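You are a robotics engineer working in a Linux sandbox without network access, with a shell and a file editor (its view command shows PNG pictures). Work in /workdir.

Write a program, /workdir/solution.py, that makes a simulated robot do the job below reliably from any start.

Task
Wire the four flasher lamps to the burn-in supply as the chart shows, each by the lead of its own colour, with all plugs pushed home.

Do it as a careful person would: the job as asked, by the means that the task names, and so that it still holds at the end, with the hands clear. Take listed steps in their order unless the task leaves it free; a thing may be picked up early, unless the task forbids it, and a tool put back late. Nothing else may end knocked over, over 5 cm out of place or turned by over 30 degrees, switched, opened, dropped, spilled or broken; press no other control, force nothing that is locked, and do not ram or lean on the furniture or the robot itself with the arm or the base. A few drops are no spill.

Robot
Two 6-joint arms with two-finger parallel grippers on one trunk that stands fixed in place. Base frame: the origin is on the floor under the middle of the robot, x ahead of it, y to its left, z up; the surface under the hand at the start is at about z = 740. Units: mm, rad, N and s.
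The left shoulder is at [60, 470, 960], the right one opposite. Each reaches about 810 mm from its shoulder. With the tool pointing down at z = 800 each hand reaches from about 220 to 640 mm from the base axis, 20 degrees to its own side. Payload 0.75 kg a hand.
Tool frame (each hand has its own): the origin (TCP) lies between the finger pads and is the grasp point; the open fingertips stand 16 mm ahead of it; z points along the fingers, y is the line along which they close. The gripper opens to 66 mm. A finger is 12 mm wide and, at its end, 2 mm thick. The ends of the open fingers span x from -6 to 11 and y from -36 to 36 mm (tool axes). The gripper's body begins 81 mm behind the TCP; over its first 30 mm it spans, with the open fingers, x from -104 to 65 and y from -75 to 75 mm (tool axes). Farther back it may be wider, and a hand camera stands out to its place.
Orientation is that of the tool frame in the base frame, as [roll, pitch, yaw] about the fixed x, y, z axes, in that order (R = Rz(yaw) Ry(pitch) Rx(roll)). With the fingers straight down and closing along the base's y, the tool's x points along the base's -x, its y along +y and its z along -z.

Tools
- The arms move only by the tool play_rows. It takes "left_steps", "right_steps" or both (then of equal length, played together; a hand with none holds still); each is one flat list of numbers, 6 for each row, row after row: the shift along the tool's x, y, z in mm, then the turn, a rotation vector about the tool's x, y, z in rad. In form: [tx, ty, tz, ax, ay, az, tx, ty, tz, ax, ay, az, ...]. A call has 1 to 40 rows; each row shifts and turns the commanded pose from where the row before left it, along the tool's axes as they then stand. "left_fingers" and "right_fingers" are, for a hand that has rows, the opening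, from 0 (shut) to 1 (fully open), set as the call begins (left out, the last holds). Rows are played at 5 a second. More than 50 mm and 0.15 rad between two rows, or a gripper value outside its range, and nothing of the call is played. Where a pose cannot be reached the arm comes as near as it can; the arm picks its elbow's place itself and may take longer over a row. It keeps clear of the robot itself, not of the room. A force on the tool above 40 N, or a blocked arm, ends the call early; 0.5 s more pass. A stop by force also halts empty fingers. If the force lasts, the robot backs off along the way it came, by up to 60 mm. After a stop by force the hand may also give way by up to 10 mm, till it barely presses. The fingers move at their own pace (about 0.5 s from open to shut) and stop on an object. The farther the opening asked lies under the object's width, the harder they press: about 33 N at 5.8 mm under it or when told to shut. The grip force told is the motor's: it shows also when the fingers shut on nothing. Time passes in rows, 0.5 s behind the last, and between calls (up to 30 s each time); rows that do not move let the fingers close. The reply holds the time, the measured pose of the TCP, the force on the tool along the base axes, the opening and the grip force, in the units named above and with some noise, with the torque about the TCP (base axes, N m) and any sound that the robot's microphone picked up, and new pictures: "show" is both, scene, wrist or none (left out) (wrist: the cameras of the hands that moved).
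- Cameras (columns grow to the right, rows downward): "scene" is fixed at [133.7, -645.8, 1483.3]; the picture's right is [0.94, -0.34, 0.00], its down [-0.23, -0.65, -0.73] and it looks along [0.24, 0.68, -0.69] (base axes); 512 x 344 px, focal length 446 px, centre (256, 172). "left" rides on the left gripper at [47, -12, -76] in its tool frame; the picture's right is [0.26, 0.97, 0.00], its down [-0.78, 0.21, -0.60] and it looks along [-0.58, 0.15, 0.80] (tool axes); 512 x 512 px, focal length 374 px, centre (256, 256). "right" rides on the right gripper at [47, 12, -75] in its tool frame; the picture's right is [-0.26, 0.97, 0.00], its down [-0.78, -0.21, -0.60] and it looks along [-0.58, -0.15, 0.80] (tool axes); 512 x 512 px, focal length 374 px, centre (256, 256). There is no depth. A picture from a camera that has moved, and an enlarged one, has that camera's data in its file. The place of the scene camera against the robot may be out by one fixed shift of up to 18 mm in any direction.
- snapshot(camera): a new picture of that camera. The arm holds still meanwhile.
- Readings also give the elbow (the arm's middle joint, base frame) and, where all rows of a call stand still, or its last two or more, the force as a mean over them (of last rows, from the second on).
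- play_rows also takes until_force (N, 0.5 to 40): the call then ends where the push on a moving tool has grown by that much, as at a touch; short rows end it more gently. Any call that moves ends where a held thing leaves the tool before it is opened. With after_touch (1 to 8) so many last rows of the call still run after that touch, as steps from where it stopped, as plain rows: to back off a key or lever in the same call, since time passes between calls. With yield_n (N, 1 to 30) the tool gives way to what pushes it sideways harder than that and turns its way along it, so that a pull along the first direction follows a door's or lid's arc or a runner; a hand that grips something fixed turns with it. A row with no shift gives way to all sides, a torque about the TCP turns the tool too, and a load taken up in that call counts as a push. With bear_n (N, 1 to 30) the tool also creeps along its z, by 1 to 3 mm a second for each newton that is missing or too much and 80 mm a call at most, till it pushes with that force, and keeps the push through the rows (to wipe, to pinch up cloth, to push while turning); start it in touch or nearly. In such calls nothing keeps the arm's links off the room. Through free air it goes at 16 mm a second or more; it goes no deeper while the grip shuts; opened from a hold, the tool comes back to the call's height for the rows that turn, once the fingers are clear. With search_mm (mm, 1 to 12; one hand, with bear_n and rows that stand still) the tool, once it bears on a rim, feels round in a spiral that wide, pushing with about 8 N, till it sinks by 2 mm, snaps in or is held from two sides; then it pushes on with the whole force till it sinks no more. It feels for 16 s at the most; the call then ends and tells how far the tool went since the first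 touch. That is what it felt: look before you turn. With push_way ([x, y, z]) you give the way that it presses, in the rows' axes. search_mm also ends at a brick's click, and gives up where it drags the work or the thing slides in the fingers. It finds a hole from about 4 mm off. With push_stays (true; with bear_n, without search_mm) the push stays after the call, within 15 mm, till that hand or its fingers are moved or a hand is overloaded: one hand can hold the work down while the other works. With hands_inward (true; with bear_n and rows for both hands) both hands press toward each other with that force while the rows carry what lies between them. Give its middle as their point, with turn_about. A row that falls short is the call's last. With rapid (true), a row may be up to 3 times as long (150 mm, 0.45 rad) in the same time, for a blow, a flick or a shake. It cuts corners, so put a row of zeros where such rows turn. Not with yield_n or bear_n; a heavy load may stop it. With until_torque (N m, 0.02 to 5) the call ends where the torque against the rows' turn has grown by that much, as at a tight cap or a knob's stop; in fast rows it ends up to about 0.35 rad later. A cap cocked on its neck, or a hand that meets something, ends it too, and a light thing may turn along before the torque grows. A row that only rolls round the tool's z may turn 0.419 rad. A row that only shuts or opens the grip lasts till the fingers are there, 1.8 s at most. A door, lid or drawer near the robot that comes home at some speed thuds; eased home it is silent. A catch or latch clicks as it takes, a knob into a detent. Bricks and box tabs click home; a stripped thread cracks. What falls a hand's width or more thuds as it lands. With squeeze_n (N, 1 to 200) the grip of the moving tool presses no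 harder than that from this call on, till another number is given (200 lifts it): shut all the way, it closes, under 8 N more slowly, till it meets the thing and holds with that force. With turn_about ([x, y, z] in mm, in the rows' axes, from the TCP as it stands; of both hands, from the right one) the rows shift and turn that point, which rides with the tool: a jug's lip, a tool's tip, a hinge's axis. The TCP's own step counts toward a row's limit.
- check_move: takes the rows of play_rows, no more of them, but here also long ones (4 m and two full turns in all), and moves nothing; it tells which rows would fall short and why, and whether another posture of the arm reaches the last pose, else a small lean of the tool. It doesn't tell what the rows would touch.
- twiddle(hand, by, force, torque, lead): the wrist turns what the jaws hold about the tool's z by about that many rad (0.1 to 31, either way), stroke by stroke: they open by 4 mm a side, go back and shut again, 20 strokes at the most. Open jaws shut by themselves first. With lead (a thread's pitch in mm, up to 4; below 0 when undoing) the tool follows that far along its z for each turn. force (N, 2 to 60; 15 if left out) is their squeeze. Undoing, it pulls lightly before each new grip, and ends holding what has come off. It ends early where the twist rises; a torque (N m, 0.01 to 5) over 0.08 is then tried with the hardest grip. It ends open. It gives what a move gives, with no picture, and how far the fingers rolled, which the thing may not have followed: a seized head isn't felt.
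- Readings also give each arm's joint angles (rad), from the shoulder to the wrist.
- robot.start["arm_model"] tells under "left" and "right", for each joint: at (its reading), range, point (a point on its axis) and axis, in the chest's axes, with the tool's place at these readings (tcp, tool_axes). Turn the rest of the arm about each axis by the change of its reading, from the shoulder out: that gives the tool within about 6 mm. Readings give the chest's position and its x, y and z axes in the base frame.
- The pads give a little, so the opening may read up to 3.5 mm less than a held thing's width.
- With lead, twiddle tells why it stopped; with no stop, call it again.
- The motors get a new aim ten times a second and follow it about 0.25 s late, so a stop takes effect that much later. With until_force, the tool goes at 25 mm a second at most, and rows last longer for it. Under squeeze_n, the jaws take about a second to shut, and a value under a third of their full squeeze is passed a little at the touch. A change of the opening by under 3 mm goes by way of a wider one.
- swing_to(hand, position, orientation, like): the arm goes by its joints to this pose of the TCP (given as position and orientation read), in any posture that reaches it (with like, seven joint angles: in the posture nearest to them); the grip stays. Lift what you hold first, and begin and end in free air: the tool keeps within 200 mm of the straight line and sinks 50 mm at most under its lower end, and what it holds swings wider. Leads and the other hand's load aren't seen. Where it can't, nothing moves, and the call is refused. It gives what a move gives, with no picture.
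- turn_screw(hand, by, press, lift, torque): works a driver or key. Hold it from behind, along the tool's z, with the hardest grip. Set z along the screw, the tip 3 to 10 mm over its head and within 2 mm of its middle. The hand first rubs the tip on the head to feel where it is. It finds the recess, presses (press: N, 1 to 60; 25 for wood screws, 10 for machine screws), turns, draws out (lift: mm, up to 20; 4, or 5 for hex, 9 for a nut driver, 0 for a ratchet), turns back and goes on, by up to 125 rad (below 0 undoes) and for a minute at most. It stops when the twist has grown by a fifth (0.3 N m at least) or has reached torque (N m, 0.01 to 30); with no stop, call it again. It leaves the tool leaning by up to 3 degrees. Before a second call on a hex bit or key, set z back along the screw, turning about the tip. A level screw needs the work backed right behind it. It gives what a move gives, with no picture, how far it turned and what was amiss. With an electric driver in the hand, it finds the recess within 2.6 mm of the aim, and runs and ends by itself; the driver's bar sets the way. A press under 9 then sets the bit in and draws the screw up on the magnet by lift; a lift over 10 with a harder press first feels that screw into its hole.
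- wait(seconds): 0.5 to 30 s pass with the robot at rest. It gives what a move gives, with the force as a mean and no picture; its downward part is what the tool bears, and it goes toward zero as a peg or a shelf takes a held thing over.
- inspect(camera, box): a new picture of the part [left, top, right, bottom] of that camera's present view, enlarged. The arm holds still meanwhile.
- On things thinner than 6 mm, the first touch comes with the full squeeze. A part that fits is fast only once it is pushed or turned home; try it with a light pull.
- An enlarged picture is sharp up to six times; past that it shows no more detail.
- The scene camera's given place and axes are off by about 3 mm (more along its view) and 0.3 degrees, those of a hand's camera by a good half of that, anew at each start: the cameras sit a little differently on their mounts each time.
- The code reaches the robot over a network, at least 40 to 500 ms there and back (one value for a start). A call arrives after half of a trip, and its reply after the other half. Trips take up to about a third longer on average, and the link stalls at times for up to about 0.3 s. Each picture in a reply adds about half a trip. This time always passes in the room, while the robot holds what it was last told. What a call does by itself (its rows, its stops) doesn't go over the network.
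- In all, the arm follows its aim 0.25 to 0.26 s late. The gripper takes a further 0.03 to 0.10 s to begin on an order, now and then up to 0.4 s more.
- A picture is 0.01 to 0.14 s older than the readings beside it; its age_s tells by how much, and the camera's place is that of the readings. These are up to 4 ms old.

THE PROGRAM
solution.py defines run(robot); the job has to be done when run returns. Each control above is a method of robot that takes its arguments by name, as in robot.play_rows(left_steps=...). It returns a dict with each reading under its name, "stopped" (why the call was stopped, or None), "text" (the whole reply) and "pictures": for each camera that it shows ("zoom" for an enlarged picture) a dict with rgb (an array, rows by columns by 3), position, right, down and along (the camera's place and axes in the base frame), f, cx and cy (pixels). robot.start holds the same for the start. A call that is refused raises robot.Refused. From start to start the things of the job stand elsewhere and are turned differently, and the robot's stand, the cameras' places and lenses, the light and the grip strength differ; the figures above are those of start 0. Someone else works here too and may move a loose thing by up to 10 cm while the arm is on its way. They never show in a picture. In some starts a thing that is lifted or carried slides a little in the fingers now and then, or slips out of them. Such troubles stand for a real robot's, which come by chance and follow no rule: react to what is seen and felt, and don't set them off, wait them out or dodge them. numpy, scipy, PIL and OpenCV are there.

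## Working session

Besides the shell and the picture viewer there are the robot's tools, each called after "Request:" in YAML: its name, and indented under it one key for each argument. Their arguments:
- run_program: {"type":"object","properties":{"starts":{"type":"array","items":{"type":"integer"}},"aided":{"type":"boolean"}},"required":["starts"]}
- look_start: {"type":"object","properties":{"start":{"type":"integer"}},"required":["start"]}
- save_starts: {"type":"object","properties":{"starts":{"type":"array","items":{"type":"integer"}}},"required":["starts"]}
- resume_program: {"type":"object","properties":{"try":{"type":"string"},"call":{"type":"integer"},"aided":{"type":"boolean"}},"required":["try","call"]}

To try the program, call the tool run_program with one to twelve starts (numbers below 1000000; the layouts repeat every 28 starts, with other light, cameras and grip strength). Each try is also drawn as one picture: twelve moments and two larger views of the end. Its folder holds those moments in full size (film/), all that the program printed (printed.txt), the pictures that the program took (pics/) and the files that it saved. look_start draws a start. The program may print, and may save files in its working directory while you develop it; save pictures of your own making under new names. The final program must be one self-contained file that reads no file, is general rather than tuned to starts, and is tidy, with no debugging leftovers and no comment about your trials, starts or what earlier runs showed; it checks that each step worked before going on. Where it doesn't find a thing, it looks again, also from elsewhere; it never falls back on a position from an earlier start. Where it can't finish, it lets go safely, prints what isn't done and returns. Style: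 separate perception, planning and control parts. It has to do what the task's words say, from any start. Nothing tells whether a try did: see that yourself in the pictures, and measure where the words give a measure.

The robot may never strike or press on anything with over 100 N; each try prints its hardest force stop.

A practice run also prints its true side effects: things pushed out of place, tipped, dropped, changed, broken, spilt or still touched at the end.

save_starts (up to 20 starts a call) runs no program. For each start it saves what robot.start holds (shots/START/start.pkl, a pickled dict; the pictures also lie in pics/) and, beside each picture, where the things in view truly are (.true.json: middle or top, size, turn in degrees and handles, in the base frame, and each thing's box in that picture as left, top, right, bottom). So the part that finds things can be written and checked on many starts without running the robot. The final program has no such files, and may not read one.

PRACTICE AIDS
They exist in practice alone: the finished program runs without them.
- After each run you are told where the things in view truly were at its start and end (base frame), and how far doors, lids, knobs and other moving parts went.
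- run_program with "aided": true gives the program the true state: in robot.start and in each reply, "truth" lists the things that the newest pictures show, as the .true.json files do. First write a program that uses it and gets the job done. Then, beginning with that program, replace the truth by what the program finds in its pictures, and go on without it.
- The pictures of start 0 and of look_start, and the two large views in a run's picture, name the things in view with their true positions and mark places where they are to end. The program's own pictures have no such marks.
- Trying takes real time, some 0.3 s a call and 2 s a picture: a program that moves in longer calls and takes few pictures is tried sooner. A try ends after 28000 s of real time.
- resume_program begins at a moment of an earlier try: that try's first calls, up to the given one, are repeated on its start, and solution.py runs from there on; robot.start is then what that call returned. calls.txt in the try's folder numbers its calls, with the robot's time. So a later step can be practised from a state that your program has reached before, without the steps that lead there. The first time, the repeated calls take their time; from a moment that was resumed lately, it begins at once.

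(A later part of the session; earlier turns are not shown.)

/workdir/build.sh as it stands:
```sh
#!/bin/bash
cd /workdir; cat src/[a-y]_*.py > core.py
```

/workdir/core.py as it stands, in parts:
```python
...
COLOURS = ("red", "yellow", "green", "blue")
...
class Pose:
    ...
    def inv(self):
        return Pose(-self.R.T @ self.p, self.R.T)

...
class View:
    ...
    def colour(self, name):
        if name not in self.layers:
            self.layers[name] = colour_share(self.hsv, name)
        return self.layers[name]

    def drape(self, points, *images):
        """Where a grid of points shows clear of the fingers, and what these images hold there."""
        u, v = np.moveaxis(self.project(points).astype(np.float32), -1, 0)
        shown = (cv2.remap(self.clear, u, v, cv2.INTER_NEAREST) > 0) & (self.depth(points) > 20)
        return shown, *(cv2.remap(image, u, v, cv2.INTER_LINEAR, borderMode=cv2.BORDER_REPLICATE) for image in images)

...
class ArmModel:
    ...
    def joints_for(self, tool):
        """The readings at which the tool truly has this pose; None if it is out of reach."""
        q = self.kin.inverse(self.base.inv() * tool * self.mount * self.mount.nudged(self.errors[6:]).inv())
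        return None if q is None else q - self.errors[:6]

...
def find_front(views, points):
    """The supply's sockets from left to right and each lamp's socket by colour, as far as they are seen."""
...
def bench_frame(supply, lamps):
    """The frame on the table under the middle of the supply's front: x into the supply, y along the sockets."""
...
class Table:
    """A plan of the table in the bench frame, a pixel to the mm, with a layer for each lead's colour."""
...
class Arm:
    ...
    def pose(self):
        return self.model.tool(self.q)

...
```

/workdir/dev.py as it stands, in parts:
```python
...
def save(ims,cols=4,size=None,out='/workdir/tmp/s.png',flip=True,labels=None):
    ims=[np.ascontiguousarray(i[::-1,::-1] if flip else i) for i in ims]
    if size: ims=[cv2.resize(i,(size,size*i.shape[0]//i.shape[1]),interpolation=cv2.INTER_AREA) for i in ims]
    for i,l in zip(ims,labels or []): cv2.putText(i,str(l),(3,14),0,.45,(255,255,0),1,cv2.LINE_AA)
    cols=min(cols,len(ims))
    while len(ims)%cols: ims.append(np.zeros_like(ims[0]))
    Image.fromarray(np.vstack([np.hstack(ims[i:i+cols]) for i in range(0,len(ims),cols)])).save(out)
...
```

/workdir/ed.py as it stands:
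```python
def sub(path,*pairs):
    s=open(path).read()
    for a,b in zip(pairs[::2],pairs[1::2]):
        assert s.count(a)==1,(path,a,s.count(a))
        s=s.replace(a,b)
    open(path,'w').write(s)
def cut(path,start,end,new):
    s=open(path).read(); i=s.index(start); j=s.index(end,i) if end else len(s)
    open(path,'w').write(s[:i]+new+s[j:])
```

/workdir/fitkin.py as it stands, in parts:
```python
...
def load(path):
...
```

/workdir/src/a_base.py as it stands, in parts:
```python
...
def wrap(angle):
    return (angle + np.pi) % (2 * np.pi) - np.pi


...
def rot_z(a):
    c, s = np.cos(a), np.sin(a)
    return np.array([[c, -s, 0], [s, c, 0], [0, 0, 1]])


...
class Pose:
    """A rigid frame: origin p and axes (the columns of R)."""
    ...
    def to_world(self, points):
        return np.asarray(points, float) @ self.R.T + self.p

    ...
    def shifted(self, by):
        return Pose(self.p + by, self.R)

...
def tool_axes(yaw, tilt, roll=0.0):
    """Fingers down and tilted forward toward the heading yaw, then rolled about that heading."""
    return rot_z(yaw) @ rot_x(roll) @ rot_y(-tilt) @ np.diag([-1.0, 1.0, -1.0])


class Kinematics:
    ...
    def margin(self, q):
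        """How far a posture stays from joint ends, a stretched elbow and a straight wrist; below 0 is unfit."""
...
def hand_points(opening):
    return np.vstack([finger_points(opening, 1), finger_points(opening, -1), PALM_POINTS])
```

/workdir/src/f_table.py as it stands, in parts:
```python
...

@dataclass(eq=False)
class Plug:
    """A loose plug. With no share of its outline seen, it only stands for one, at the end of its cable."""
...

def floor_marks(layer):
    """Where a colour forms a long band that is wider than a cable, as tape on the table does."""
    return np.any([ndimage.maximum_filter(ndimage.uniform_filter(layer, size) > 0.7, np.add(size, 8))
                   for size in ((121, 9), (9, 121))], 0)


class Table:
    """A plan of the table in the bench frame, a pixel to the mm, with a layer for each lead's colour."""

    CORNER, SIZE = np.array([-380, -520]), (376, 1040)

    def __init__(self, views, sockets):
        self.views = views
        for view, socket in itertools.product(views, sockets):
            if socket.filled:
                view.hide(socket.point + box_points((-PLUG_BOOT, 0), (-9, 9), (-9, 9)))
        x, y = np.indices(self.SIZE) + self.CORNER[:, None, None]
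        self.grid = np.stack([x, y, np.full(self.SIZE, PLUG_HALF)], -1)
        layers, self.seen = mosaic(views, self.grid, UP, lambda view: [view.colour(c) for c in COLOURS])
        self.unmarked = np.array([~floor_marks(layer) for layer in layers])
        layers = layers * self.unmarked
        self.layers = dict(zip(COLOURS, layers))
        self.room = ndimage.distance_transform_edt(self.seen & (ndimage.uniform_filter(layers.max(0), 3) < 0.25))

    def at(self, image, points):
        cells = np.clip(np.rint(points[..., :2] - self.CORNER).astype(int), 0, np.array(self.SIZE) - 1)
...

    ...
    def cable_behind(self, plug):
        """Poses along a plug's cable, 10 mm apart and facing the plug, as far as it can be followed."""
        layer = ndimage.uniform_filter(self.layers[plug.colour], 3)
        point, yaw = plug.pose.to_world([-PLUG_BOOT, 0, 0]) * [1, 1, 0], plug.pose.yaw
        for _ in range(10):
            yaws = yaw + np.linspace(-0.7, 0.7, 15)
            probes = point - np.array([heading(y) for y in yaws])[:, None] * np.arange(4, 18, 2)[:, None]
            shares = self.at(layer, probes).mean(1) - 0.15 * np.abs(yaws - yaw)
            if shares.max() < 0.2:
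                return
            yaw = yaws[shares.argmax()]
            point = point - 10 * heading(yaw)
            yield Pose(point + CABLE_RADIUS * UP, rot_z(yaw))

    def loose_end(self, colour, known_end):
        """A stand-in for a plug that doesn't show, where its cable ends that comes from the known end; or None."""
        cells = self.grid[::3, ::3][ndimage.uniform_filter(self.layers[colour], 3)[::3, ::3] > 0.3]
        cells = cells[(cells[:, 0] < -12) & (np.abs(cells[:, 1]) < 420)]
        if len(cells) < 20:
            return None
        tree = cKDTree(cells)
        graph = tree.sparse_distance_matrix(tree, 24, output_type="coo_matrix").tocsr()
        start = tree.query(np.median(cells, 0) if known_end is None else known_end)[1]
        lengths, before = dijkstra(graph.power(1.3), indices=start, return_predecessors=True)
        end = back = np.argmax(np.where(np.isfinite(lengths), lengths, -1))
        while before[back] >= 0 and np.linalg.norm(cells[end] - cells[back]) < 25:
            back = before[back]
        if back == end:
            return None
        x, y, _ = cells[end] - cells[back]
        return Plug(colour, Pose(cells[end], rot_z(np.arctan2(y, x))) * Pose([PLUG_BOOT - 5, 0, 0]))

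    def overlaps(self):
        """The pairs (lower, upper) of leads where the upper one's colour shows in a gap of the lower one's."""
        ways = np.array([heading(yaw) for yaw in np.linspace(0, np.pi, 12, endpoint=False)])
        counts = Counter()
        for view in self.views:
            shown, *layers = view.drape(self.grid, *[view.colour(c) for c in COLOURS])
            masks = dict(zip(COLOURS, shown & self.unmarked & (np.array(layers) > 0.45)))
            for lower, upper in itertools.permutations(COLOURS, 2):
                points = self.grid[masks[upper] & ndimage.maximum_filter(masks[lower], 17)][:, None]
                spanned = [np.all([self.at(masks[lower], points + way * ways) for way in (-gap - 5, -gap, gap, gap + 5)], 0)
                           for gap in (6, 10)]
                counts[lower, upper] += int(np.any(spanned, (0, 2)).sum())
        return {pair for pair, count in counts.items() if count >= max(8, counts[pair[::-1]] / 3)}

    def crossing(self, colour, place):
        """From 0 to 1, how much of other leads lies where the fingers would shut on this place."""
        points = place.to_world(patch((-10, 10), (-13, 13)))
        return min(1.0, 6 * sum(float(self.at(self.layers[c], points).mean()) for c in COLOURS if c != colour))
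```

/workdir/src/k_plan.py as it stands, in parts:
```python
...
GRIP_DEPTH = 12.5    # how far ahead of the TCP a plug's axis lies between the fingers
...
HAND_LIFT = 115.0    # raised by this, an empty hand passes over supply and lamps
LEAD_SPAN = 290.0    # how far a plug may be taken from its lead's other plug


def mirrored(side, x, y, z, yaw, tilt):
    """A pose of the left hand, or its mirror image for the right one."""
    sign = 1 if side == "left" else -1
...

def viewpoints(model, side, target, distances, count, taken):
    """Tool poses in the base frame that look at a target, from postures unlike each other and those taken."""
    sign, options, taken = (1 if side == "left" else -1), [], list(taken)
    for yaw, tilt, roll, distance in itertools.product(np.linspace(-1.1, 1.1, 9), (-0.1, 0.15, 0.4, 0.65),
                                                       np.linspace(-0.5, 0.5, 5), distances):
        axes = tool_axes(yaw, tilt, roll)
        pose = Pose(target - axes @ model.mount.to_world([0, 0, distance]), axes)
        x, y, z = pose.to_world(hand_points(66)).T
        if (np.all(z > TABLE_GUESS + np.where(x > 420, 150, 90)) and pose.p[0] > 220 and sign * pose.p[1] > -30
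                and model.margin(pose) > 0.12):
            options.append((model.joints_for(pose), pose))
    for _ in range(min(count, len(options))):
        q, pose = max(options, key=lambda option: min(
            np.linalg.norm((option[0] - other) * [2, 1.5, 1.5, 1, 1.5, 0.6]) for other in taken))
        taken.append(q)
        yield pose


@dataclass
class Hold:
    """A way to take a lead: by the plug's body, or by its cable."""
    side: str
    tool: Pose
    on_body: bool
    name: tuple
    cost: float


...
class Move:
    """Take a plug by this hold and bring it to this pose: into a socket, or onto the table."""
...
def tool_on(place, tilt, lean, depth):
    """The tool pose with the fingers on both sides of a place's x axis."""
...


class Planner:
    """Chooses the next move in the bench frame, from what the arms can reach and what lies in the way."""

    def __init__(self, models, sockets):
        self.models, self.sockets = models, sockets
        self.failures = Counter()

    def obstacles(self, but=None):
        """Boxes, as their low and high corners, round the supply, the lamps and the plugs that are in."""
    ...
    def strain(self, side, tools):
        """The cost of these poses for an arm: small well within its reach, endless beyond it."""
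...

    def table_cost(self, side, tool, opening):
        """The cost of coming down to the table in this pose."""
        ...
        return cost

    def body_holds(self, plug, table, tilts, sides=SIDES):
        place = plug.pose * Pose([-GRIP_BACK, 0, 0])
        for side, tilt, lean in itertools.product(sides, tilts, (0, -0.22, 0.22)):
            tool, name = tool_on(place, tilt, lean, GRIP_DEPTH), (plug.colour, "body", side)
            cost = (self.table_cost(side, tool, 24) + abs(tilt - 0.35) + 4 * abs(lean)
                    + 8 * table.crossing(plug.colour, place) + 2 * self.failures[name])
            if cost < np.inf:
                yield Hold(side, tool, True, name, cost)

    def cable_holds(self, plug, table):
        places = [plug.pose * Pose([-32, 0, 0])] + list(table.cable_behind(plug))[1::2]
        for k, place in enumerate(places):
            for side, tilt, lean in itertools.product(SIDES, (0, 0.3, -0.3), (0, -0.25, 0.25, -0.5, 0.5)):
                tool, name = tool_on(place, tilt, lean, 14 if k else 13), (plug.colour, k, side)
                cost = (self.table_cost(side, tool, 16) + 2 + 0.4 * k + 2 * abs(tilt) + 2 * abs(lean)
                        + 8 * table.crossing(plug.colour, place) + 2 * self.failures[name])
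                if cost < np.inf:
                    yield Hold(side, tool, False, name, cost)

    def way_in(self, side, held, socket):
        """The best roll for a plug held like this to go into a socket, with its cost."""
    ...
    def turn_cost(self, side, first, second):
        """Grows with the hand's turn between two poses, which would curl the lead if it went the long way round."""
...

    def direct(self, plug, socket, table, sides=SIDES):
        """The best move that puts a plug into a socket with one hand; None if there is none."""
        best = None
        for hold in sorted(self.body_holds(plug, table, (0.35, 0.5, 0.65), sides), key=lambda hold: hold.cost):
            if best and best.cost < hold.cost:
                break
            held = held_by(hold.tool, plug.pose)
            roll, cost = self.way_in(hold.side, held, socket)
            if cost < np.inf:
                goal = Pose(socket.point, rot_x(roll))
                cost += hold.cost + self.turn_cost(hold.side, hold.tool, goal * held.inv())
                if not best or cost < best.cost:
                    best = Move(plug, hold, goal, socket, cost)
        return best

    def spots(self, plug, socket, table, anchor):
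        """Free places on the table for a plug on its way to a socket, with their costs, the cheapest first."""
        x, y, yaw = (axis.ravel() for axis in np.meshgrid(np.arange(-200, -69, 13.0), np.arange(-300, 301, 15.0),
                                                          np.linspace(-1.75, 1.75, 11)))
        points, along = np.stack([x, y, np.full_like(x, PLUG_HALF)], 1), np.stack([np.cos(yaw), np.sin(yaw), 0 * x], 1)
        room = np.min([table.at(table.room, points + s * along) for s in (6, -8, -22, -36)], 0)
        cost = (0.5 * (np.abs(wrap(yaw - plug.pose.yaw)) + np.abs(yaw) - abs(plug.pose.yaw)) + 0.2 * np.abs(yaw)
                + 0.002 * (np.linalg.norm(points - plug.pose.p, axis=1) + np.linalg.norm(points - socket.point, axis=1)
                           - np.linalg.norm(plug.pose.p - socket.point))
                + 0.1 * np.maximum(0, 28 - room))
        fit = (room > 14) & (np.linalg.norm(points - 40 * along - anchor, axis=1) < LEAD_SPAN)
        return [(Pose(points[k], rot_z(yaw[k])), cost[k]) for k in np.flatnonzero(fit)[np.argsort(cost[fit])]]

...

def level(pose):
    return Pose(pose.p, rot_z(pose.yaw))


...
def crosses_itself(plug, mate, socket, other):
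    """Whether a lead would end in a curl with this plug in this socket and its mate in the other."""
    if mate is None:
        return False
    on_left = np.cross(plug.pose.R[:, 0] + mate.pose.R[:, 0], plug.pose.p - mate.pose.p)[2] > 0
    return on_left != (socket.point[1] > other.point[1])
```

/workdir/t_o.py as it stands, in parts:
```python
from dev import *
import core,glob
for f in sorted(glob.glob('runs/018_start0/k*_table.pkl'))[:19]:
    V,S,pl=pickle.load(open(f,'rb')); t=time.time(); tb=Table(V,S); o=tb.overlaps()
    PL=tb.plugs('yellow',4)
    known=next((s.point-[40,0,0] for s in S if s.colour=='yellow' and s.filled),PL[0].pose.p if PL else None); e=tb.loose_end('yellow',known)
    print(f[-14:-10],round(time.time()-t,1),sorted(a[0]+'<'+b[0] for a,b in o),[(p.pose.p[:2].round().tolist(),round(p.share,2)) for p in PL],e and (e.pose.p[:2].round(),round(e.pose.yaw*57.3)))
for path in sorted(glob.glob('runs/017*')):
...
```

View /workdir/tmp/s.png

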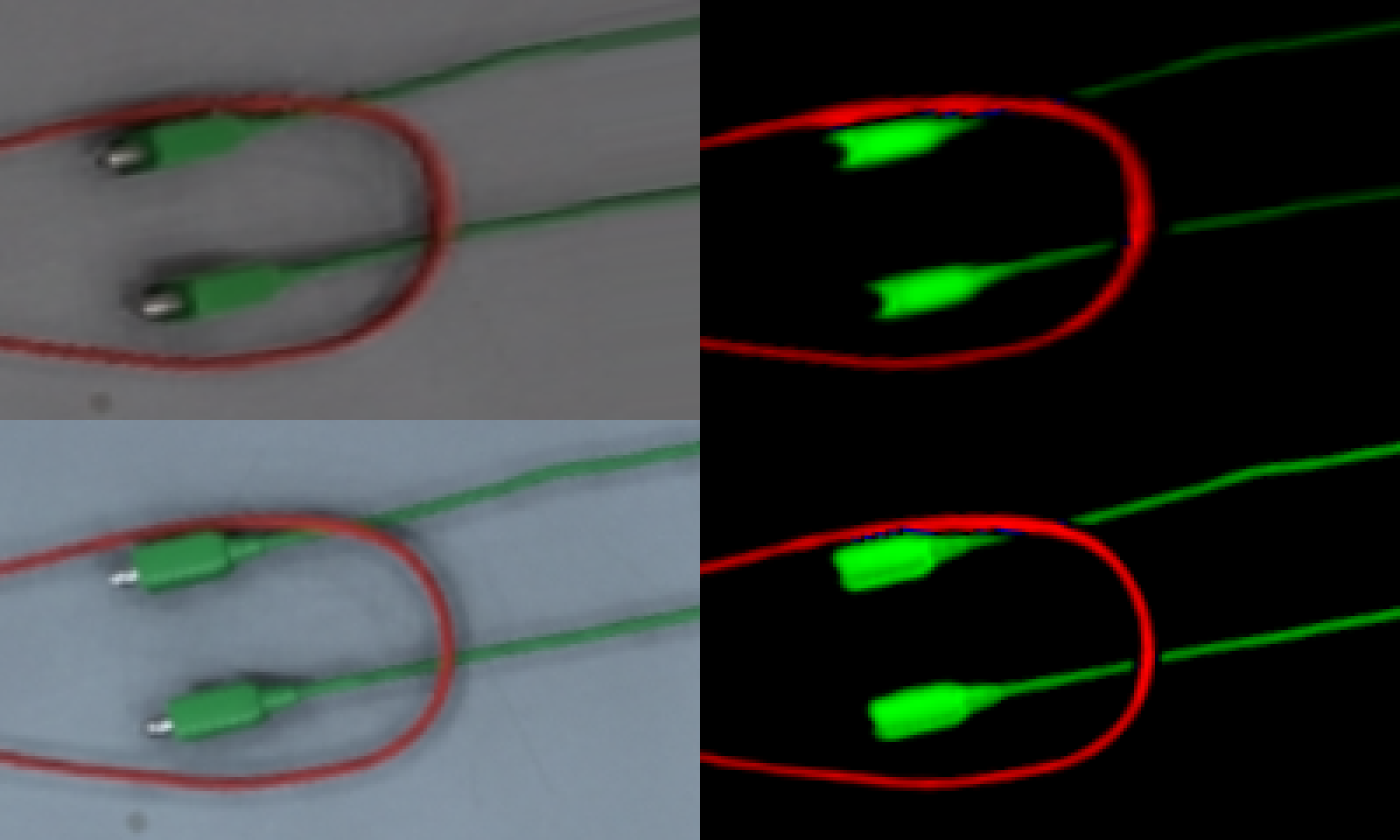

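```bash
cd /workdir; python - <<'EOF'
from ed import *
sub('src/f_table.py','''        self.room = ndimage.distance_transform_edt(self.seen & (ndimage.uniform_filter(layers.max(0), 3) < 0.25))
''','''        cables = np.clip(ndimage.uniform_filter(layers, (0, 3, 3)) / 0.35, 0, 1)    # thin things show paler
        self.cables = dict(zip(COLOURS, cables))
        self.room = ndimage.distance_transform_edt(self.seen & (cables.max(0) < 0.4))
''','''        layer = ndimage.uniform_filter(self.layers[plug.colour], 3)
        point, yaw''','''        point, yaw''','shares = self.at(layer, probes).mean(1) - 0.15','shares = self.at(self.cables[plug.colour], probes).mean(1) - 0.15',
'if shares.max() < 0.2:\n                return\n','if shares.max() < 0.3:\n                return\n',
'ndimage.uniform_filter(self.layers[colour], 3)[::3, ::3] > 0.3]','self.cables[colour][::3, ::3] > 0.4]',
'graph.power(1.3)','graph.power(2)',
'6 * sum(float(self.at(self.layers[c], points).mean())','4 * sum(float(self.at(self.cables[c], points).mean())')
cut('src/f_table.py','            masks = dict(zip(COLOURS, shown','    def crossing','''            masks = ndimage.binary_opening(shown & self.unmarked & (np.array(layers) > 0.1), np.ones((1, 2, 2)))
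            for lower, upper in itertools.permutations(range(len(COLOURS)), 2):
                points = self.grid[masks[upper] & ndimage.maximum_filter(masks[lower], 21)][:, None]
                spanned = [np.all([self.at(masks[lower], points + way * ways) for way in (-gap - 6, -gap, gap, gap + 6)], 0)
                           for gap in (6, 10, 15)]
                counts[COLOURS[lower], COLOURS[upper]] += int(np.any(spanned, (0, 2)).sum())
        log('overlaps', {a[0] + '<' + b[0]: n for (a, b), n in counts.items() if n})
        return {pair for pair, count in counts.items() if count >= max(8, counts[pair[::-1]] / 3)}

''')
sub('t_o.py','import core,glob','import core,glob\ncore.log=lambda *a:print(a[1],end=" ")',"PL[0].pose.p if PL","PL[0].pose.to_world([-45,0,0]) if PL","[(p.pose.p[:2].round().tolist(),round(p.share,2)) for p in PL],","",",sorted(a[0]+'<'+b[0] for a,b in o)","")
EOF
./build.sh; python t_o.py
```

```text
{'r<y': 89, 'r<g': 1, 'y<r': 1, 'y<g': 1, 'g<r': 48} k001 0.4 (array([ 17., 231.]), 13)
{'r<y': 245, 'r<g': 52, 'y<r': 50, 'g<r': 95, 'g<y': 105} k004 0.4 (array([-10., 190.]), 84)
{'r<y': 57, 'y<r': 42} k006 0.4 (array([ 18., 225.]), 6)
{'r<y': 124, 'y<r': 92, 'b<r': 80} k009 0.4 (array([-10., 190.]), 84)
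{'r<y': 102, 'y<r': 102, 'b<r': 75} k012 0.4 (array([-10., 190.]), 84)
{'r<y': 120, 'y<r': 96, 'b<r': 80} k014 0.4 (array([-10., 187.]), 84)
{'r<y': 120, 'r<g': 32, 'y<r': 100, 'y<g': 31, 'g<y': 3, 'b<r': 102} k017 0.4 (array([-10., 193.]), 84)
{'r<y': 136, 'r<g': 19, 'r<b': 41, 'y<r': 99, 'y<g': 29, 'g<y': 1, 'g<b': 63, 'b<r': 59, 'b<g': 9} k019 0.4 (array([-10., 193.]), 84)
{'r<y': 98, 'r<g': 42, 'r<b': 49, 'y<r': 42, 'y<g': 38, 'g<y': 8, 'g<b': 73, 'b<r': 50, 'b<y': 26, 'b<g': 40} k022 0.4 (array([-10., 187.]), 84)
{'r<y': 85, 'r<g': 31, 'r<b': 27, 'y<r': 44, 'y<g': 34, 'g<r': 1, 'g<y': 4, 'g<b': 42, 'b<r': 46, 'b<y': 24} k024 0.4 (array([-10., 190.]), 84)
{'r<y': 72, 'r<g': 52, 'r<b': 43, 'y<r': 63, 'y<g': 99, 'y<b': 3, 'g<y': 7, 'g<b': 24, 'b<r': 58, 'b<y': 20, 'b<g': 69} k027 0.4 (array([ 18., 225.]), 6)
{'r<y': 75, 'r<g': 56, 'r<b': 37, 'y<r': 60, 'y<g': 112, 'g<y': 10, 'g<b': 27, 'b<r': 74, 'b<y': 22, 'b<g': 67} k029 0.4 (array([-10., 187.]), 84)
{'r<y': 68, 'r<g': 46, 'r<b': 45, 'y<r': 71, 'y<g': 116, 'y<b': 2, 'g<y': 2, 'g<b': 22, 'b<r': 80, 'b<y': 12, 'b<g': 72} k031 0.4 (array([-10., 187.]), 84)
{'r<y': 45, 'r<g': 45, 'r<b': 37, 'y<g': 126, 'g<y': 10, 'g<b': 34, 'b<r': 69, 'b<y': 5, 'b<g': 66} k033 0.4 (array([-124.,   15.]), -135)
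{'r<y': 90, 'r<g': 50, 'r<b': 39, 'y<r': 11, 'y<g': 34, 'y<b': 79, 'g<y': 37, 'g<b': 21, 'b<r': 55, 'b<y': 22, 'b<g': 65} k035 0.4 (array([-130.,  -51.]), -117)
{'r<y': 56, 'r<g': 59, 'r<b': 46, 'y<g': 14, 'y<b': 53, 'g<y': 3, 'g<b': 26, 'b<r': 71, 'b<y': 16, 'b<g': 72} k038 0.4 (array([  3., 193.]), 45)
{'r<y': 52, 'r<g': 52, 'r<b': 49, 'y<g': 10, 'y<b': 48, 'g<y': 2, 'g<b': 26, 'b<r': 85, 'b<y': 23, 'b<g': 73} k040 0.4 (array([-124.,  -58.]), -111)
{'r<y': 61, 'r<g': 62, 'r<b': 53, 'y<r': 72, 'y<g': 44, 'y<b': 57, 'g<y': 3, 'g<b': 23, 'b<r': 72, 'b<y': 15, 'b<g': 57} k042 0.4 (array([  4., 194.]), 49)
{'r<y': 60, 'r<g': 44, 'r<b': 36, 'y<r': 22, 'y<g': 60, 'y<b': 4, 'g<y': 31, 'g<b': 38, 'b<r': 28, 'b<y': 61, 'b<g': 58} k044 0.4 (array([-184., -127.]), -111)
{'r<y': 228, 'y<r': 9} runs/017_start1 {('red', 'yellow')}
{'r<y': 49, 'y<b': 45} runs/017_start12 {('yellow', 'blue'), ('red', 'yellow')}
{'r<y': 225, 'y<r': 3, 'g<r': 17} runs/017_start18 {('green', 'red'), ('red', 'yellow')}
{'r<y': 136} runs/017_start2 {('red', 'yellow')}
{'r<y': 480, 'y<r': 104} runs/017_start21 {('red', 'yellow')}
{'r<y': 340, 'y<r': 18} runs/017_start22 {('red', 'yellow')}
{'r<y': 559, 'y<r': 53} runs/017_start23 {('red', 'yellow')}
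{'r<y': 252, 'y<r': 9} runs/017_start5 {('red', 'yellow')}
```

```bash
cd /workdir; python - <<'EOF'
from ed import *
cut('src/f_table.py','            masks = ndimage.binary_opening(shown',"        log('overlaps'",'''            masks = shown & self.unmarked & (layers >= np.maximum(np.max(layers, 0), 0.1))
            masks = ndimage.binary_opening(masks, np.ones((1, 2, 2)))
            for lower, upper in itertools.permutations(range(len(COLOURS)), 2):
                apart = masks[lower] & ~ndimage.maximum_filter(masks[upper], 5)
                points = self.grid[masks[upper] & ndimage.maximum_filter(apart, 25)][:, None]
                spanned = [np.all([self.at(apart, points + way * ways) for way in (-gap - 6, -gap, gap, gap + 6)], 0)
                           for gap in (7, 11, 16)]
                counts[COLOURS[lower], COLOURS[upper]] += int(np.any(spanned, (0, 2)).sum())
''')
EOF
./build.sh; python t_o.py; cat > t_o2.py <<'EOF'
from dev import *
import core,glob
ims=[]
for k in (1,27):
  V,S,pl=pickle.load(open(f'runs/018_start0/k{k:03d}_table.pkl','rb')); tb=Table(V,S)
  ims.append(np.uint8(np.dstack([tb.cables[c] for c in ('red','yellow','green')])*255)[150:,400:850])
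save(ims,2,700)
EOF
python t_o2.py
```

```text
{'r<y': 7, 'r<g': 2, 'g<r': 47} k001 0.4 (array([ 17., 231.]), 13)
{'r<y': 46, 'r<g': 48, 'y<r': 34, 'g<r': 63, 'g<y': 47} k004 0.4 (array([-10., 190.]), 84)
{'y<r': 31} k006 0.4 (array([ 18., 225.]), 6)
{'r<y': 36, 'y<r': 63, 'b<r': 104} k009 0.4 (array([-10., 190.]), 84)
{'r<y': 21, 'y<r': 64, 'b<r': 108} k012 0.4 (array([-10., 190.]), 84)
{'r<y': 37, 'y<r': 59, 'b<r': 118} k014 0.4 (array([-10., 187.]), 84)
{'r<y': 41, 'r<g': 29, 'y<r': 61, 'y<g': 26, 'g<r': 2, 'g<y': 3, 'b<r': 135} k017 0.4 (array([-10., 193.]), 84)
{'r<y': 43, 'r<g': 18, 'r<b': 36, 'y<r': 61, 'y<g': 27, 'g<y': 1, 'g<b': 39, 'b<r': 66, 'b<g': 6} k019 0.4 (array([-10., 193.]), 84)
{'r<y': 27, 'r<g': 36, 'r<b': 37, 'y<r': 36, 'y<g': 28, 'g<y': 5, 'g<b': 1, 'b<r': 51, 'b<y': 29} k022 0.4 (array([-10., 187.]), 84)
{'r<y': 10, 'r<g': 31, 'r<b': 19, 'y<r': 33, 'y<g': 29, 'g<y': 1, 'g<b': 38, 'b<r': 41, 'b<y': 28} k024 0.4 (array([-10., 190.]), 84)
{'r<y': 1, 'r<g': 47, 'r<b': 37, 'y<r': 65, 'y<g': 60, 'g<y': 3, 'g<b': 17, 'b<r': 48, 'b<y': 17, 'b<g': 72} k027 0.4 (array([ 18., 225.]), 6)
{'r<y': 2, 'r<g': 46, 'r<b': 33, 'y<r': 62, 'y<g': 61, 'g<y': 3, 'g<b': 15, 'b<r': 62, 'b<y': 19, 'b<g': 66} k029 0.4 (array([-10., 187.]), 84)
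{'r<g': 41, 'r<b': 42, 'y<r': 69, 'y<g': 63, 'g<y': 1, 'g<b': 15, 'b<r': 68, 'b<y': 14, 'b<g': 75} k031 0.4 (array([-10., 187.]), 84)
{'r<g': 38, 'r<b': 36, 'y<g': 78, 'g<b': 22, 'b<r': 54, 'b<y': 6, 'b<g': 70} k033 0.5 (array([-124.,   15.]), -135)
{'r<y': 18, 'r<g': 40, 'r<b': 28, 'y<r': 18, 'y<g': 20, 'y<b': 63, 'g<y': 8, 'g<b': 16, 'b<r': 40, 'b<y': 2, 'b<g': 70} k035 0.4 (array([-130.,  -51.]), -117)
{'r<g': 44, 'r<b': 28, 'y<g': 3, 'y<b': 54, 'g<y': 1, 'g<b': 22, 'b<r': 46, 'b<y': 5, 'b<g': 70} k038 0.4 (array([  3., 193.]), 45)
{'r<g': 45, 'r<b': 35, 'y<r': 1, 'y<g': 4, 'y<b': 55, 'g<y': 1, 'g<b': 21, 'b<r': 62, 'b<y': 7, 'b<g': 75} k040 0.4 (array([-124.,  -58.]), -111)
{'r<y': 2, 'r<g': 59, 'r<b': 41, 'y<r': 71, 'y<g': 18, 'y<b': 53, 'g<y': 2, 'g<b': 21, 'b<r': 58, 'b<y': 11, 'b<g': 55} k042 0.4 (array([  4., 194.]), 49)
{'r<g': 36, 'r<b': 32, 'y<r': 26, 'y<g': 55, 'y<b': 9, 'g<y': 24, 'g<b': 24, 'b<r': 20, 'b<y': 30, 'b<g': 53} k044 0.4 (array([-184., -127.]), -111)
{'r<y': 104} runs/017_start1 {('red', 'yellow')}
{'y<b': 33} runs/017_start12 {('yellow', 'blue')}
{'r<y': 13, 'g<r': 7} runs/017_start18 {('red', 'yellow')}
{'r<y': 48} runs/017_start2 {('red', 'yellow')}
{'r<y': 55} runs/017_start21 {('red', 'yellow')}
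{'r<y': 40} runs/017_start22 {('red', 'yellow')}
{'r<y': 107} runs/017_start23 {('red', 'yellow')}
{'r<y': 66} runs/017_start5 {('red', 'yellow')}
```

View /workdir/tmp/s.png

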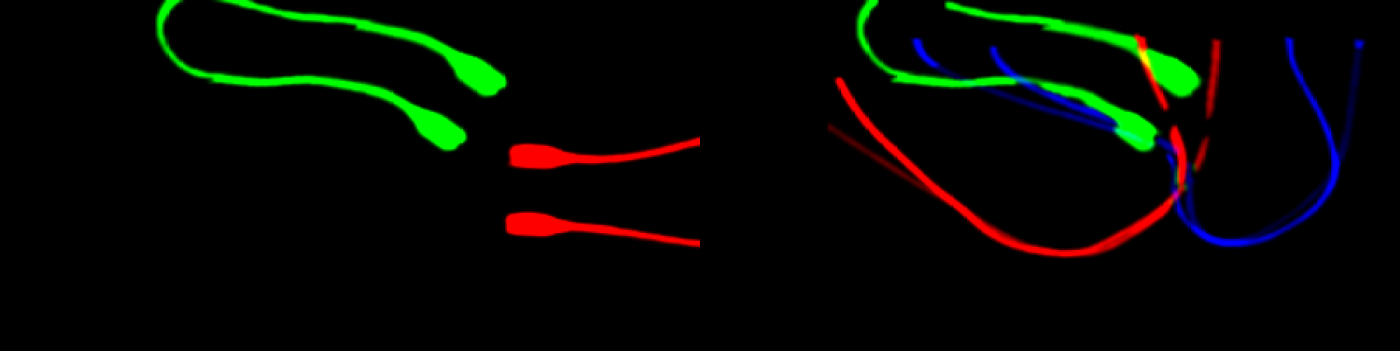

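```bash
cd /workdir; cat > t_o2.py <<'EOF'
from dev import *
import core,glob
ims=[]
for path in ('runs/017_start1','runs/017_start23'):
  M,V,P,T=pickle.load(open(path+'/cal.pkl','rb'))
  su,la=find_front(V,P); B=bench_frame(su,la)
  for v in V: v.pose=B.inv()*v.pose
  tb=Table([V[i] for i in (2,7,11,16)],[])
  for v in tb.views:
    sh,rgb,r,y,hsv=v.drape(tb.grid,v.rgb,v.colour('red'),v.colour('yellow'),v.hsv)
    m=sh&(hsv[...,1]>.45)&((hsv[...,0]<70)|(hsv[...,0]>330))
    print(v.gains,np.histogram((hsv[m][:,0]+30)%360-30,np.arange(-20,66,5))[0])
    ims+=[np.uint8(np.dstack([r>y,y>r,0*y])*(np.maximum(r,y)>.1)[...,None]*sh[...,None]*255*tb.unmarked[1][...,None]+rgb*.3*(np.maximum(r,y)<=.1)[...,None])[100:,300:900]]
save(ims,2,600)
EOF
python t_o2.py
```

```text
[0.95 1.   1.05] [    4     5    82   338 13841  4201   615   397    41    10    12     7    35  2422  1824     4     4]
[0.95 1.   1.05] [   0   14   15    2    1   22   95  185  671   44   60   88  270 2436 1612    0    0]
[0.95 1.01 1.04] [   4   19   29 1041  685   44  222  412  642   75  109  181  457 1051    5   16    4]
[0.95 1.01 1.04] [    3     1    45   982 12867  2855   332    60     2     4     4     2     4   282     0     3     4]
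[0.96 1.01 1.04] [    3     7    46   222 18170  5158   842   291   408   173    33    11    75  2494  2188     9     1]
[0.96 1.01 1.04] [  17    8    0    0    0   16   86  177  610   49   47   94  261 2026 1953    1    1]
[0.97 1.   1.04] [   6   12   54 1134  574   46  186  414  693   69  133  229  377  925    8   12    5]
[0.97 1.   1.04] [    2     4   117   942 14787  2686   422   123     2     2     2     3     3  1124     1     4     3]
```

View /workdir/tmp/s.png

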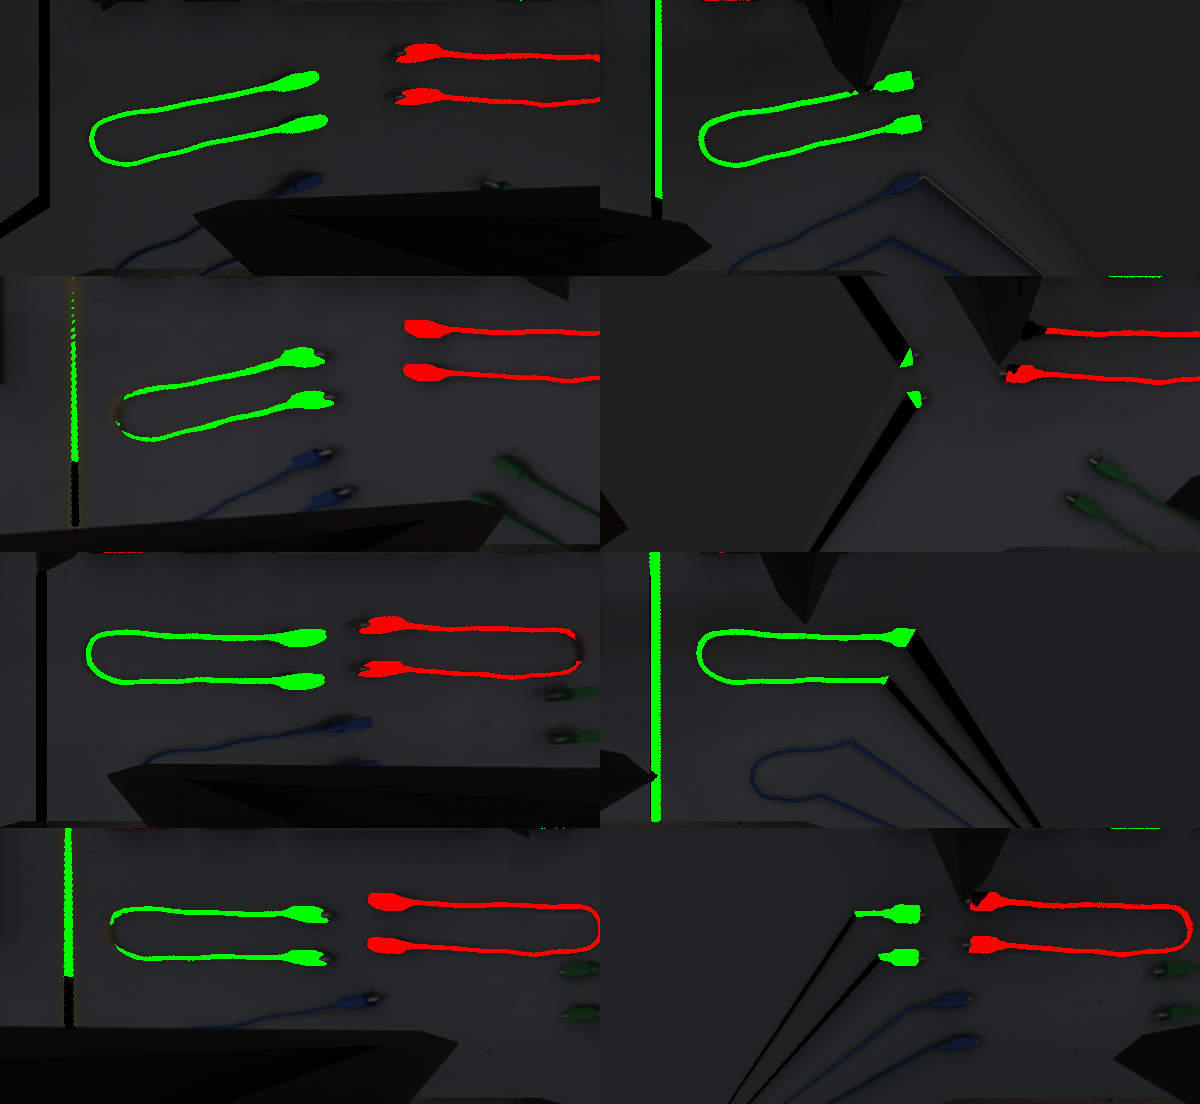

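```bash
cd /workdir; python - <<'EOF'
from ed import *
cut('src/f_table.py','def floor_marks','class Table','''def tape_marks(layer):
    """Where a colour forms a long band that is wider than a cable."""
    wide = ndimage.maximum_filter(ndimage.minimum_filter(layer, 6), 5)
    return np.any([ndimage.maximum_filter(ndimage.uniform_filter(wide, size) > 0.45, np.add(size, 8))
                   for size in ((161, 1), (1, 161))], 0)


''')
sub('src/f_table.py','~floor_marks(layer)','~tape_marks(layer)',
'masks = shown & self.unmarked & (layers','masks = shown & self.bay & self.unmarked & (layers',
'''        cells = self.grid[::3, ::3][self.cables[colour][::3, ::3] > 0.4]
        cells = cells[(cells[:, 0] < -12) & (np.abs(cells[:, 1]) < 420)]
''','''        cells = self.grid[::3, ::3][(self.bay & (self.cables[colour] > 0.4))[::3, ::3]]
''',
'''        layers, self.seen = mosaic''','''        self.bay = (x < -12) & (np.abs(y) < 360)
        layers, self.seen = mosaic''')

# ---------------- planner
cut('src/k_plan.py','def viewpoints','@dataclass\nclass Hold','''def viewpoints(model, side, target, distances, count, taken):
    """Tool poses that look at a target, from postures unlike each other and those taken."""
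    sign, options, taken = (1 if side == "left" else -1), [], list(taken)
    for yaw, tilt, roll, distance in itertools.product(np.linspace(-1.1, 1.1, 9), (-0.1, 0.15, 0.4, 0.65),
                                                       np.linspace(-0.5, 0.5, 5), distances):
        axes = tool_axes(yaw, tilt, roll)
        pose = Pose(target - axes @ model.mount.to_world([0, 0, distance]), axes)
        in_base = model.base.inv() * pose
        x, y, z = in_base.to_world(hand_points(66)).T
        if (np.all(z > TABLE_GUESS + np.where(x > 420, 150, 90)) and in_base.p[0] > 220 and sign * in_base.p[1] > -30
                and model.margin(pose) > 0.12):
            options.append((model.joints_for(pose), pose))
    for _ in range(min(count, len(options))):
        q, pose = max(options, key=lambda option: min(
            np.linalg.norm((option[0] - other) * [2, 1.5, 1.5, 1, 1.5, 0.6]) for other in taken))
        taken.append(q)
        yield pose


''')
sub('src/k_plan.py','''    side: str
    tool: Pose
''','''    side: str
    place: Pose
    tool: Pose
''','Hold(side, tool, True','Hold(side, place, tool, True','Hold(side, tool, False','Hold(side, place, tool, False',
'''        self.failures = Counter()
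''','''        self.failures, self.cleared = Counter(), Counter()
        self.errand, self.laid = None, []    # the socket being worked toward, and where its plug has been laid
''',
'''        place = plug.pose * Pose([-GRIP_BACK, 0, 0])
        for side, tilt, lean in itertools.product(sides, tilts, (0, -0.22, 0.22)):''',
'''        place = level(plug.pose) * Pose([-GRIP_BACK, 0, 0])
        for side, tilt, lean in itertools.product(SIDES if plug.share else (), tilts, (0, -0.22, 0.22)):''',
'def body_holds(self, plug, table, tilts, sides=SIDES):','def body_holds(self, plug, table, tilts):',
'def direct(self, plug, socket, table, sides=SIDES):','def direct(self, plug, socket, table):',
'(0.35, 0.5, 0.65), sides)','(0.35, 0.5, 0.65))',
'''        places = [plug.pose * Pose([-32, 0, 0])] + list(table.cable_behind(plug))[1::2]
        for k, place in enumerate(places):
''','''        places = [level(plug.pose) * Pose([-32, 0, 0])] + list(table.cable_behind(plug))[1::2]
        for k, place in list(enumerate(places))[0 if plug.share else 1:]:
''',
'''LEAD_SPAN = 290.0    # how far a plug may be taken from its lead's other plug
''','''LEAD_SPAN = 290.0    # how far a plug may be taken from its lead's other plug
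AIRBORNE = 105.0    # so far from the fronts, the cable of a plug that is in hangs above the table
ARC = np.array([[0, 1], [-37, 1], [-100, 0.72], [-160, 0.4], [-195, 0]])    # a wired lead: x, and its share of the span
REGRIP_COST = 1.6
''')
cut('src/k_plan.py','    def spots(self','def level(','''    def partner(self, socket):
        return next(other for other in self.sockets if other.colour == socket.colour and other is not socket)

    def room_left(self, socket, points):
        """How far these points of the table stay clear of the cable that will come with a plug in this socket."""
        other = self.partner(socket)
        x = np.arange(0, ARC[-1, 0], -3.0)
        if socket.kind == "lamp" or other.filled:
            middle, half = (socket.point[1] + other.point[1]) / 2, (socket.point[1] - other.point[1]) / 2
            y = half * np.interp(-x, -ARC[:, 0], ARC[:, 1])
            x, y = np.tile(x, 2), middle + np.r_[y, -y]
        else:
            x = x[x > 25 - AIRBORNE]
            y = socket.point[1]
        needed = np.interp(-x, (AIRBORNE - 40, AIRBORNE + 20), (42, 20))
        return np.min(np.hypot(points[..., :1] - x, points[..., 1:2] - y) - needed, -1)

    def anchor(self, plug, plugs):
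        """Where the other end of a plug's lead is."""
        ends = [socket.point - [PLUG_BOOT, 0, 0] for socket in self.sockets
                if socket.colour == plug.colour and socket.filled]
        return ends[0] if ends else (mate_of(plug, plugs) or plug).pose.p

    def spots(self, plug, socket, table, anchor):
        """Free places on the table for a plug, with their costs, the cheapest first.

        They lie on the plug's way to the socket if that is its own, and else clear of the cable that will come there.
        """
        x, y, yaw = (axis.ravel() for axis in np.meshgrid(np.arange(-235, 1 - AIRBORNE, 13.0), np.arange(-285, 286, 15.0),
                                                          np.linspace(-1.75, 1.75, 11)))
        points, along = np.stack([x, y, np.full_like(x, PLUG_HALF)], 1), np.stack([np.cos(yaw), np.sin(yaw), 0 * x], 1)
        grips, way = points - GRIP_BACK * along, np.linalg.norm(points - plug.pose.p, axis=1)
        room = np.min([table.at(table.room, points + s * along) for s in (6, -8, -22, -36)], 0)
        cost = (0.5 * (np.abs(wrap(yaw - plug.pose.yaw)) + np.abs(yaw) - abs(plug.pose.yaw)) + 0.2 * np.abs(yaw)
                + 0.1 * np.maximum(0, 28 - room) + 0.02 * np.maximum(0, -200 - grips[:, 0]))
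        fit = (room > 14) & (grips[:, 0] > -240) & (np.linalg.norm(points - 40 * along - anchor, axis=1) < LEAD_SPAN)
        if socket.colour == plug.colour and plug.share and socket is self.errand_of(plug):
            cost += 0.002 * (way + np.linalg.norm(points - socket.point, axis=1)
                             - np.linalg.norm(plug.pose.p - socket.point))
        else:
            cost += 0.008 * way
            fit &= (self.room_left(socket, grips) > 12) & (way > (25 if plug.share else 70))
        for before in self.laid:
            cost += 0.6 * (np.linalg.norm(points - before, axis=1) < 45)
        return [(Pose(points[k], rot_z(yaw[k])), cost[k]) for k in np.flatnonzero(fit)[np.argsort(cost[fit])]]
'''.replace('''socket.colour == plug.colour and plug.share and socket is self.errand_of(plug)''','onward').replace('def spots(self, plug, socket, table, anchor):','def spots(self, plug, socket, table, anchor, onward):').replace("They lie on the plug's way to the socket if that is its own, and else clear of the cable that will come there.","Onward, they lie on the plug's way to the socket; else they are clear of the cable that will come there.")+'''
    def to_table(self, plug, socket, table, anchor, onward, bound=np.inf):
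        """The best move, if cheaper than bound, that lays a plug down: where a hand can take it onward, or aside."""
        holds = sorted([*self.body_holds(plug, table, (0.35, 0.6, 0.1, -0.2)), *self.cable_holds(plug, table)],
                       key=lambda hold: hold.cost)
        holds = list({hold.name: hold for hold in reversed(holds)}.values())[::-1][:6]
        last_leg = {side: self.way_in(side, USUAL_HOLD, socket)[1] if onward else 0.0 for side in SIDES}
        best = None
        for spot, spot_cost in self.spots(plug, socket, table, anchor, onward)[:1500] if holds else []:
            if REGRIP_COST + spot_cost + min(hold.cost for hold in holds) + min(last_leg.values()) >= bound:
                break
            next_cost = min(last_leg[side] + self.strain(side, [(spot * USUAL_HOLD.inv()).shifted(HAND_LIFT * UP)])
                            for side in SIDES)
            for hold in holds:
                cost = REGRIP_COST + spot_cost + next_cost + hold.cost
                if cost < bound:
                    tool = spot * level(plug.pose).inv() * hold.tool
                    cost += self.table_cost(hold.side, tool, 24)
                    if cost < bound and (cost := cost + self.turn_cost(hold.side, hold.tool, tool)) < bound:
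                        best, bound = Move(plug, hold, spot, None, cost), cost
        return best

    def best_move(self, plug, socket, table, anchor):
        """Straight into the socket, or by way of the table where that is much easier."""
        direct = self.direct(plug, socket, table)
        bound = direct.cost - len(self.laid) * (socket is self.errand) if direct else np.inf
        if bound < REGRIP_COST:
            return direct
        return self.to_table(plug, socket, table, anchor, plug.share > 0, bound) or direct

    def in_the_way(self, plug, socket, plugs):
        """The other plugs on which the cable would come to lie, those nearest to the fronts first."""
        dragged = mate_of(plug, plugs) if socket.kind == "lamp" else None
        others = [other for other in plugs if other not in (plug, dragged) and self.cleared[other.colour] < 4
                  and self.room_left(socket, other.pose.to_world([-GRIP_BACK, 0, 0])) < 0]
        return sorted(others, key=lambda other: -other.pose.p[0])

    def delay(self, plug, socket, plugs, buried):
        """A cost that sets the order: top leads before those under them, and those near the fronts before others."""
        other, mate = self.partner(socket), mate_of(plug, plugs)
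        cost = 4 * (plug.colour in buried) + sum(0.7 + 3 * (p.colour in buried) for p in self.in_the_way(plug, socket, plugs))
        if socket is self.errand and (not self.laid or np.linalg.norm(plug.pose.p - self.laid[-1]) < 80):
            cost -= 4
        if other.filled:
            return cost + 2.5
        begun = sum(s.filled and not self.partner(s).filled for s in self.sockets)
        cost += 1 + begun + 1.5 * (socket.kind == "lamp") - max(plug.pose.p[0], (mate or plug).pose.p[0]) / 40
        if mate:
            springs_to_edge = mate.pose.p[0] < min(-165, plug.pose.p[0] - 10)
            cost += 6 * crosses_itself(plug, mate, socket, other) + 4 * springs_to_edge
        return cost

    def next_move(self, plugs, table):
        """The cheapest move that brings the job on, or one that first clears a plug out of that move's way."""
        waiting = {socket.colour for socket in self.sockets if not socket.filled}
        buried = {lower for lower, upper in table.overlaps() if upper in waiting}
        tasks = sorted([(self.delay(plug, socket, plugs, buried), plug, socket) for plug in plugs
                        for socket in self.sockets if socket.colour == plug.colour and not socket.filled],
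                       key=lambda task: task[0])
        log('tasks', [(round(d, 1), p.colour[0], int(p.pose.p[0]), s.kind[0]) for d, p, s in tasks[:5]])
        best, least = None, np.inf
        for delay, plug, socket in tasks:
            move = self.best_move(plug, socket, table, self.anchor(plug, plugs)) if delay < least else None
            if move and delay + move.cost / 2 < least:
                best, least = (move, socket), delay + move.cost / 2
        if best is None:
            return None
        move, socket = best
        if socket is not self.errand:
            self.errand, self.laid = socket, []
        for other in self.in_the_way(move.plug, socket, plugs):
            aside = self.to_table(other, socket, table, self.anchor(other, plugs), False, 9.0)
            if aside:
                self.cleared[other.colour] += 1
                return aside
        if move.socket is None:
            self.laid.append(move.goal.p)
        return move


def mate_of(plug, plugs):
    return next((other for other in plugs if other.colour == plug.colour and other is not plug), None)


''')
sub('src/k_plan.py','''class Planner:''','''USUAL_HOLD = tool_on(Pose([-GRIP_BACK, 0, 0]), 0.35, 0, GRIP_DEPTH).inv()    # a plug's pose in the tool frame


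class Planner:''','''    if mate is None:
        return False
''','')
EOF
tail -25 src/k_plan.py
```

```text
            self.laid.append(move.goal.p)
        return move


def mate_of(plug, plugs):
    return next((other for other in plugs if other.colour == plug.colour and other is not plug), None)


def level(pose):
    return Pose(pose.p, rot_z(pose.yaw))


def held_by(tool, plug):
    """A plug's pose in the frame of the tool that shuts on it: the fingers centre it and turn its sides to theirs."""
    seen = tool.inv() * plug
    along = unit(seen.R[:, 0] * [1, 0, 1])
    return Pose(seen.p * [1, 0, 1], np.array([along, [0, 1, 0], np.cross(along, [0, 1, 0])]).T)


def crosses_itself(plug, mate, socket, other):
    """Whether a lead would end in a curl with this plug in this socket and its mate in the other."""
    on_left = np.cross(plug.pose.R[:, 0] + mate.pose.R[:, 0], plug.pose.p - mate.pose.p)[2] > 0
    return on_left != (socket.point[1] > other.point[1])
```

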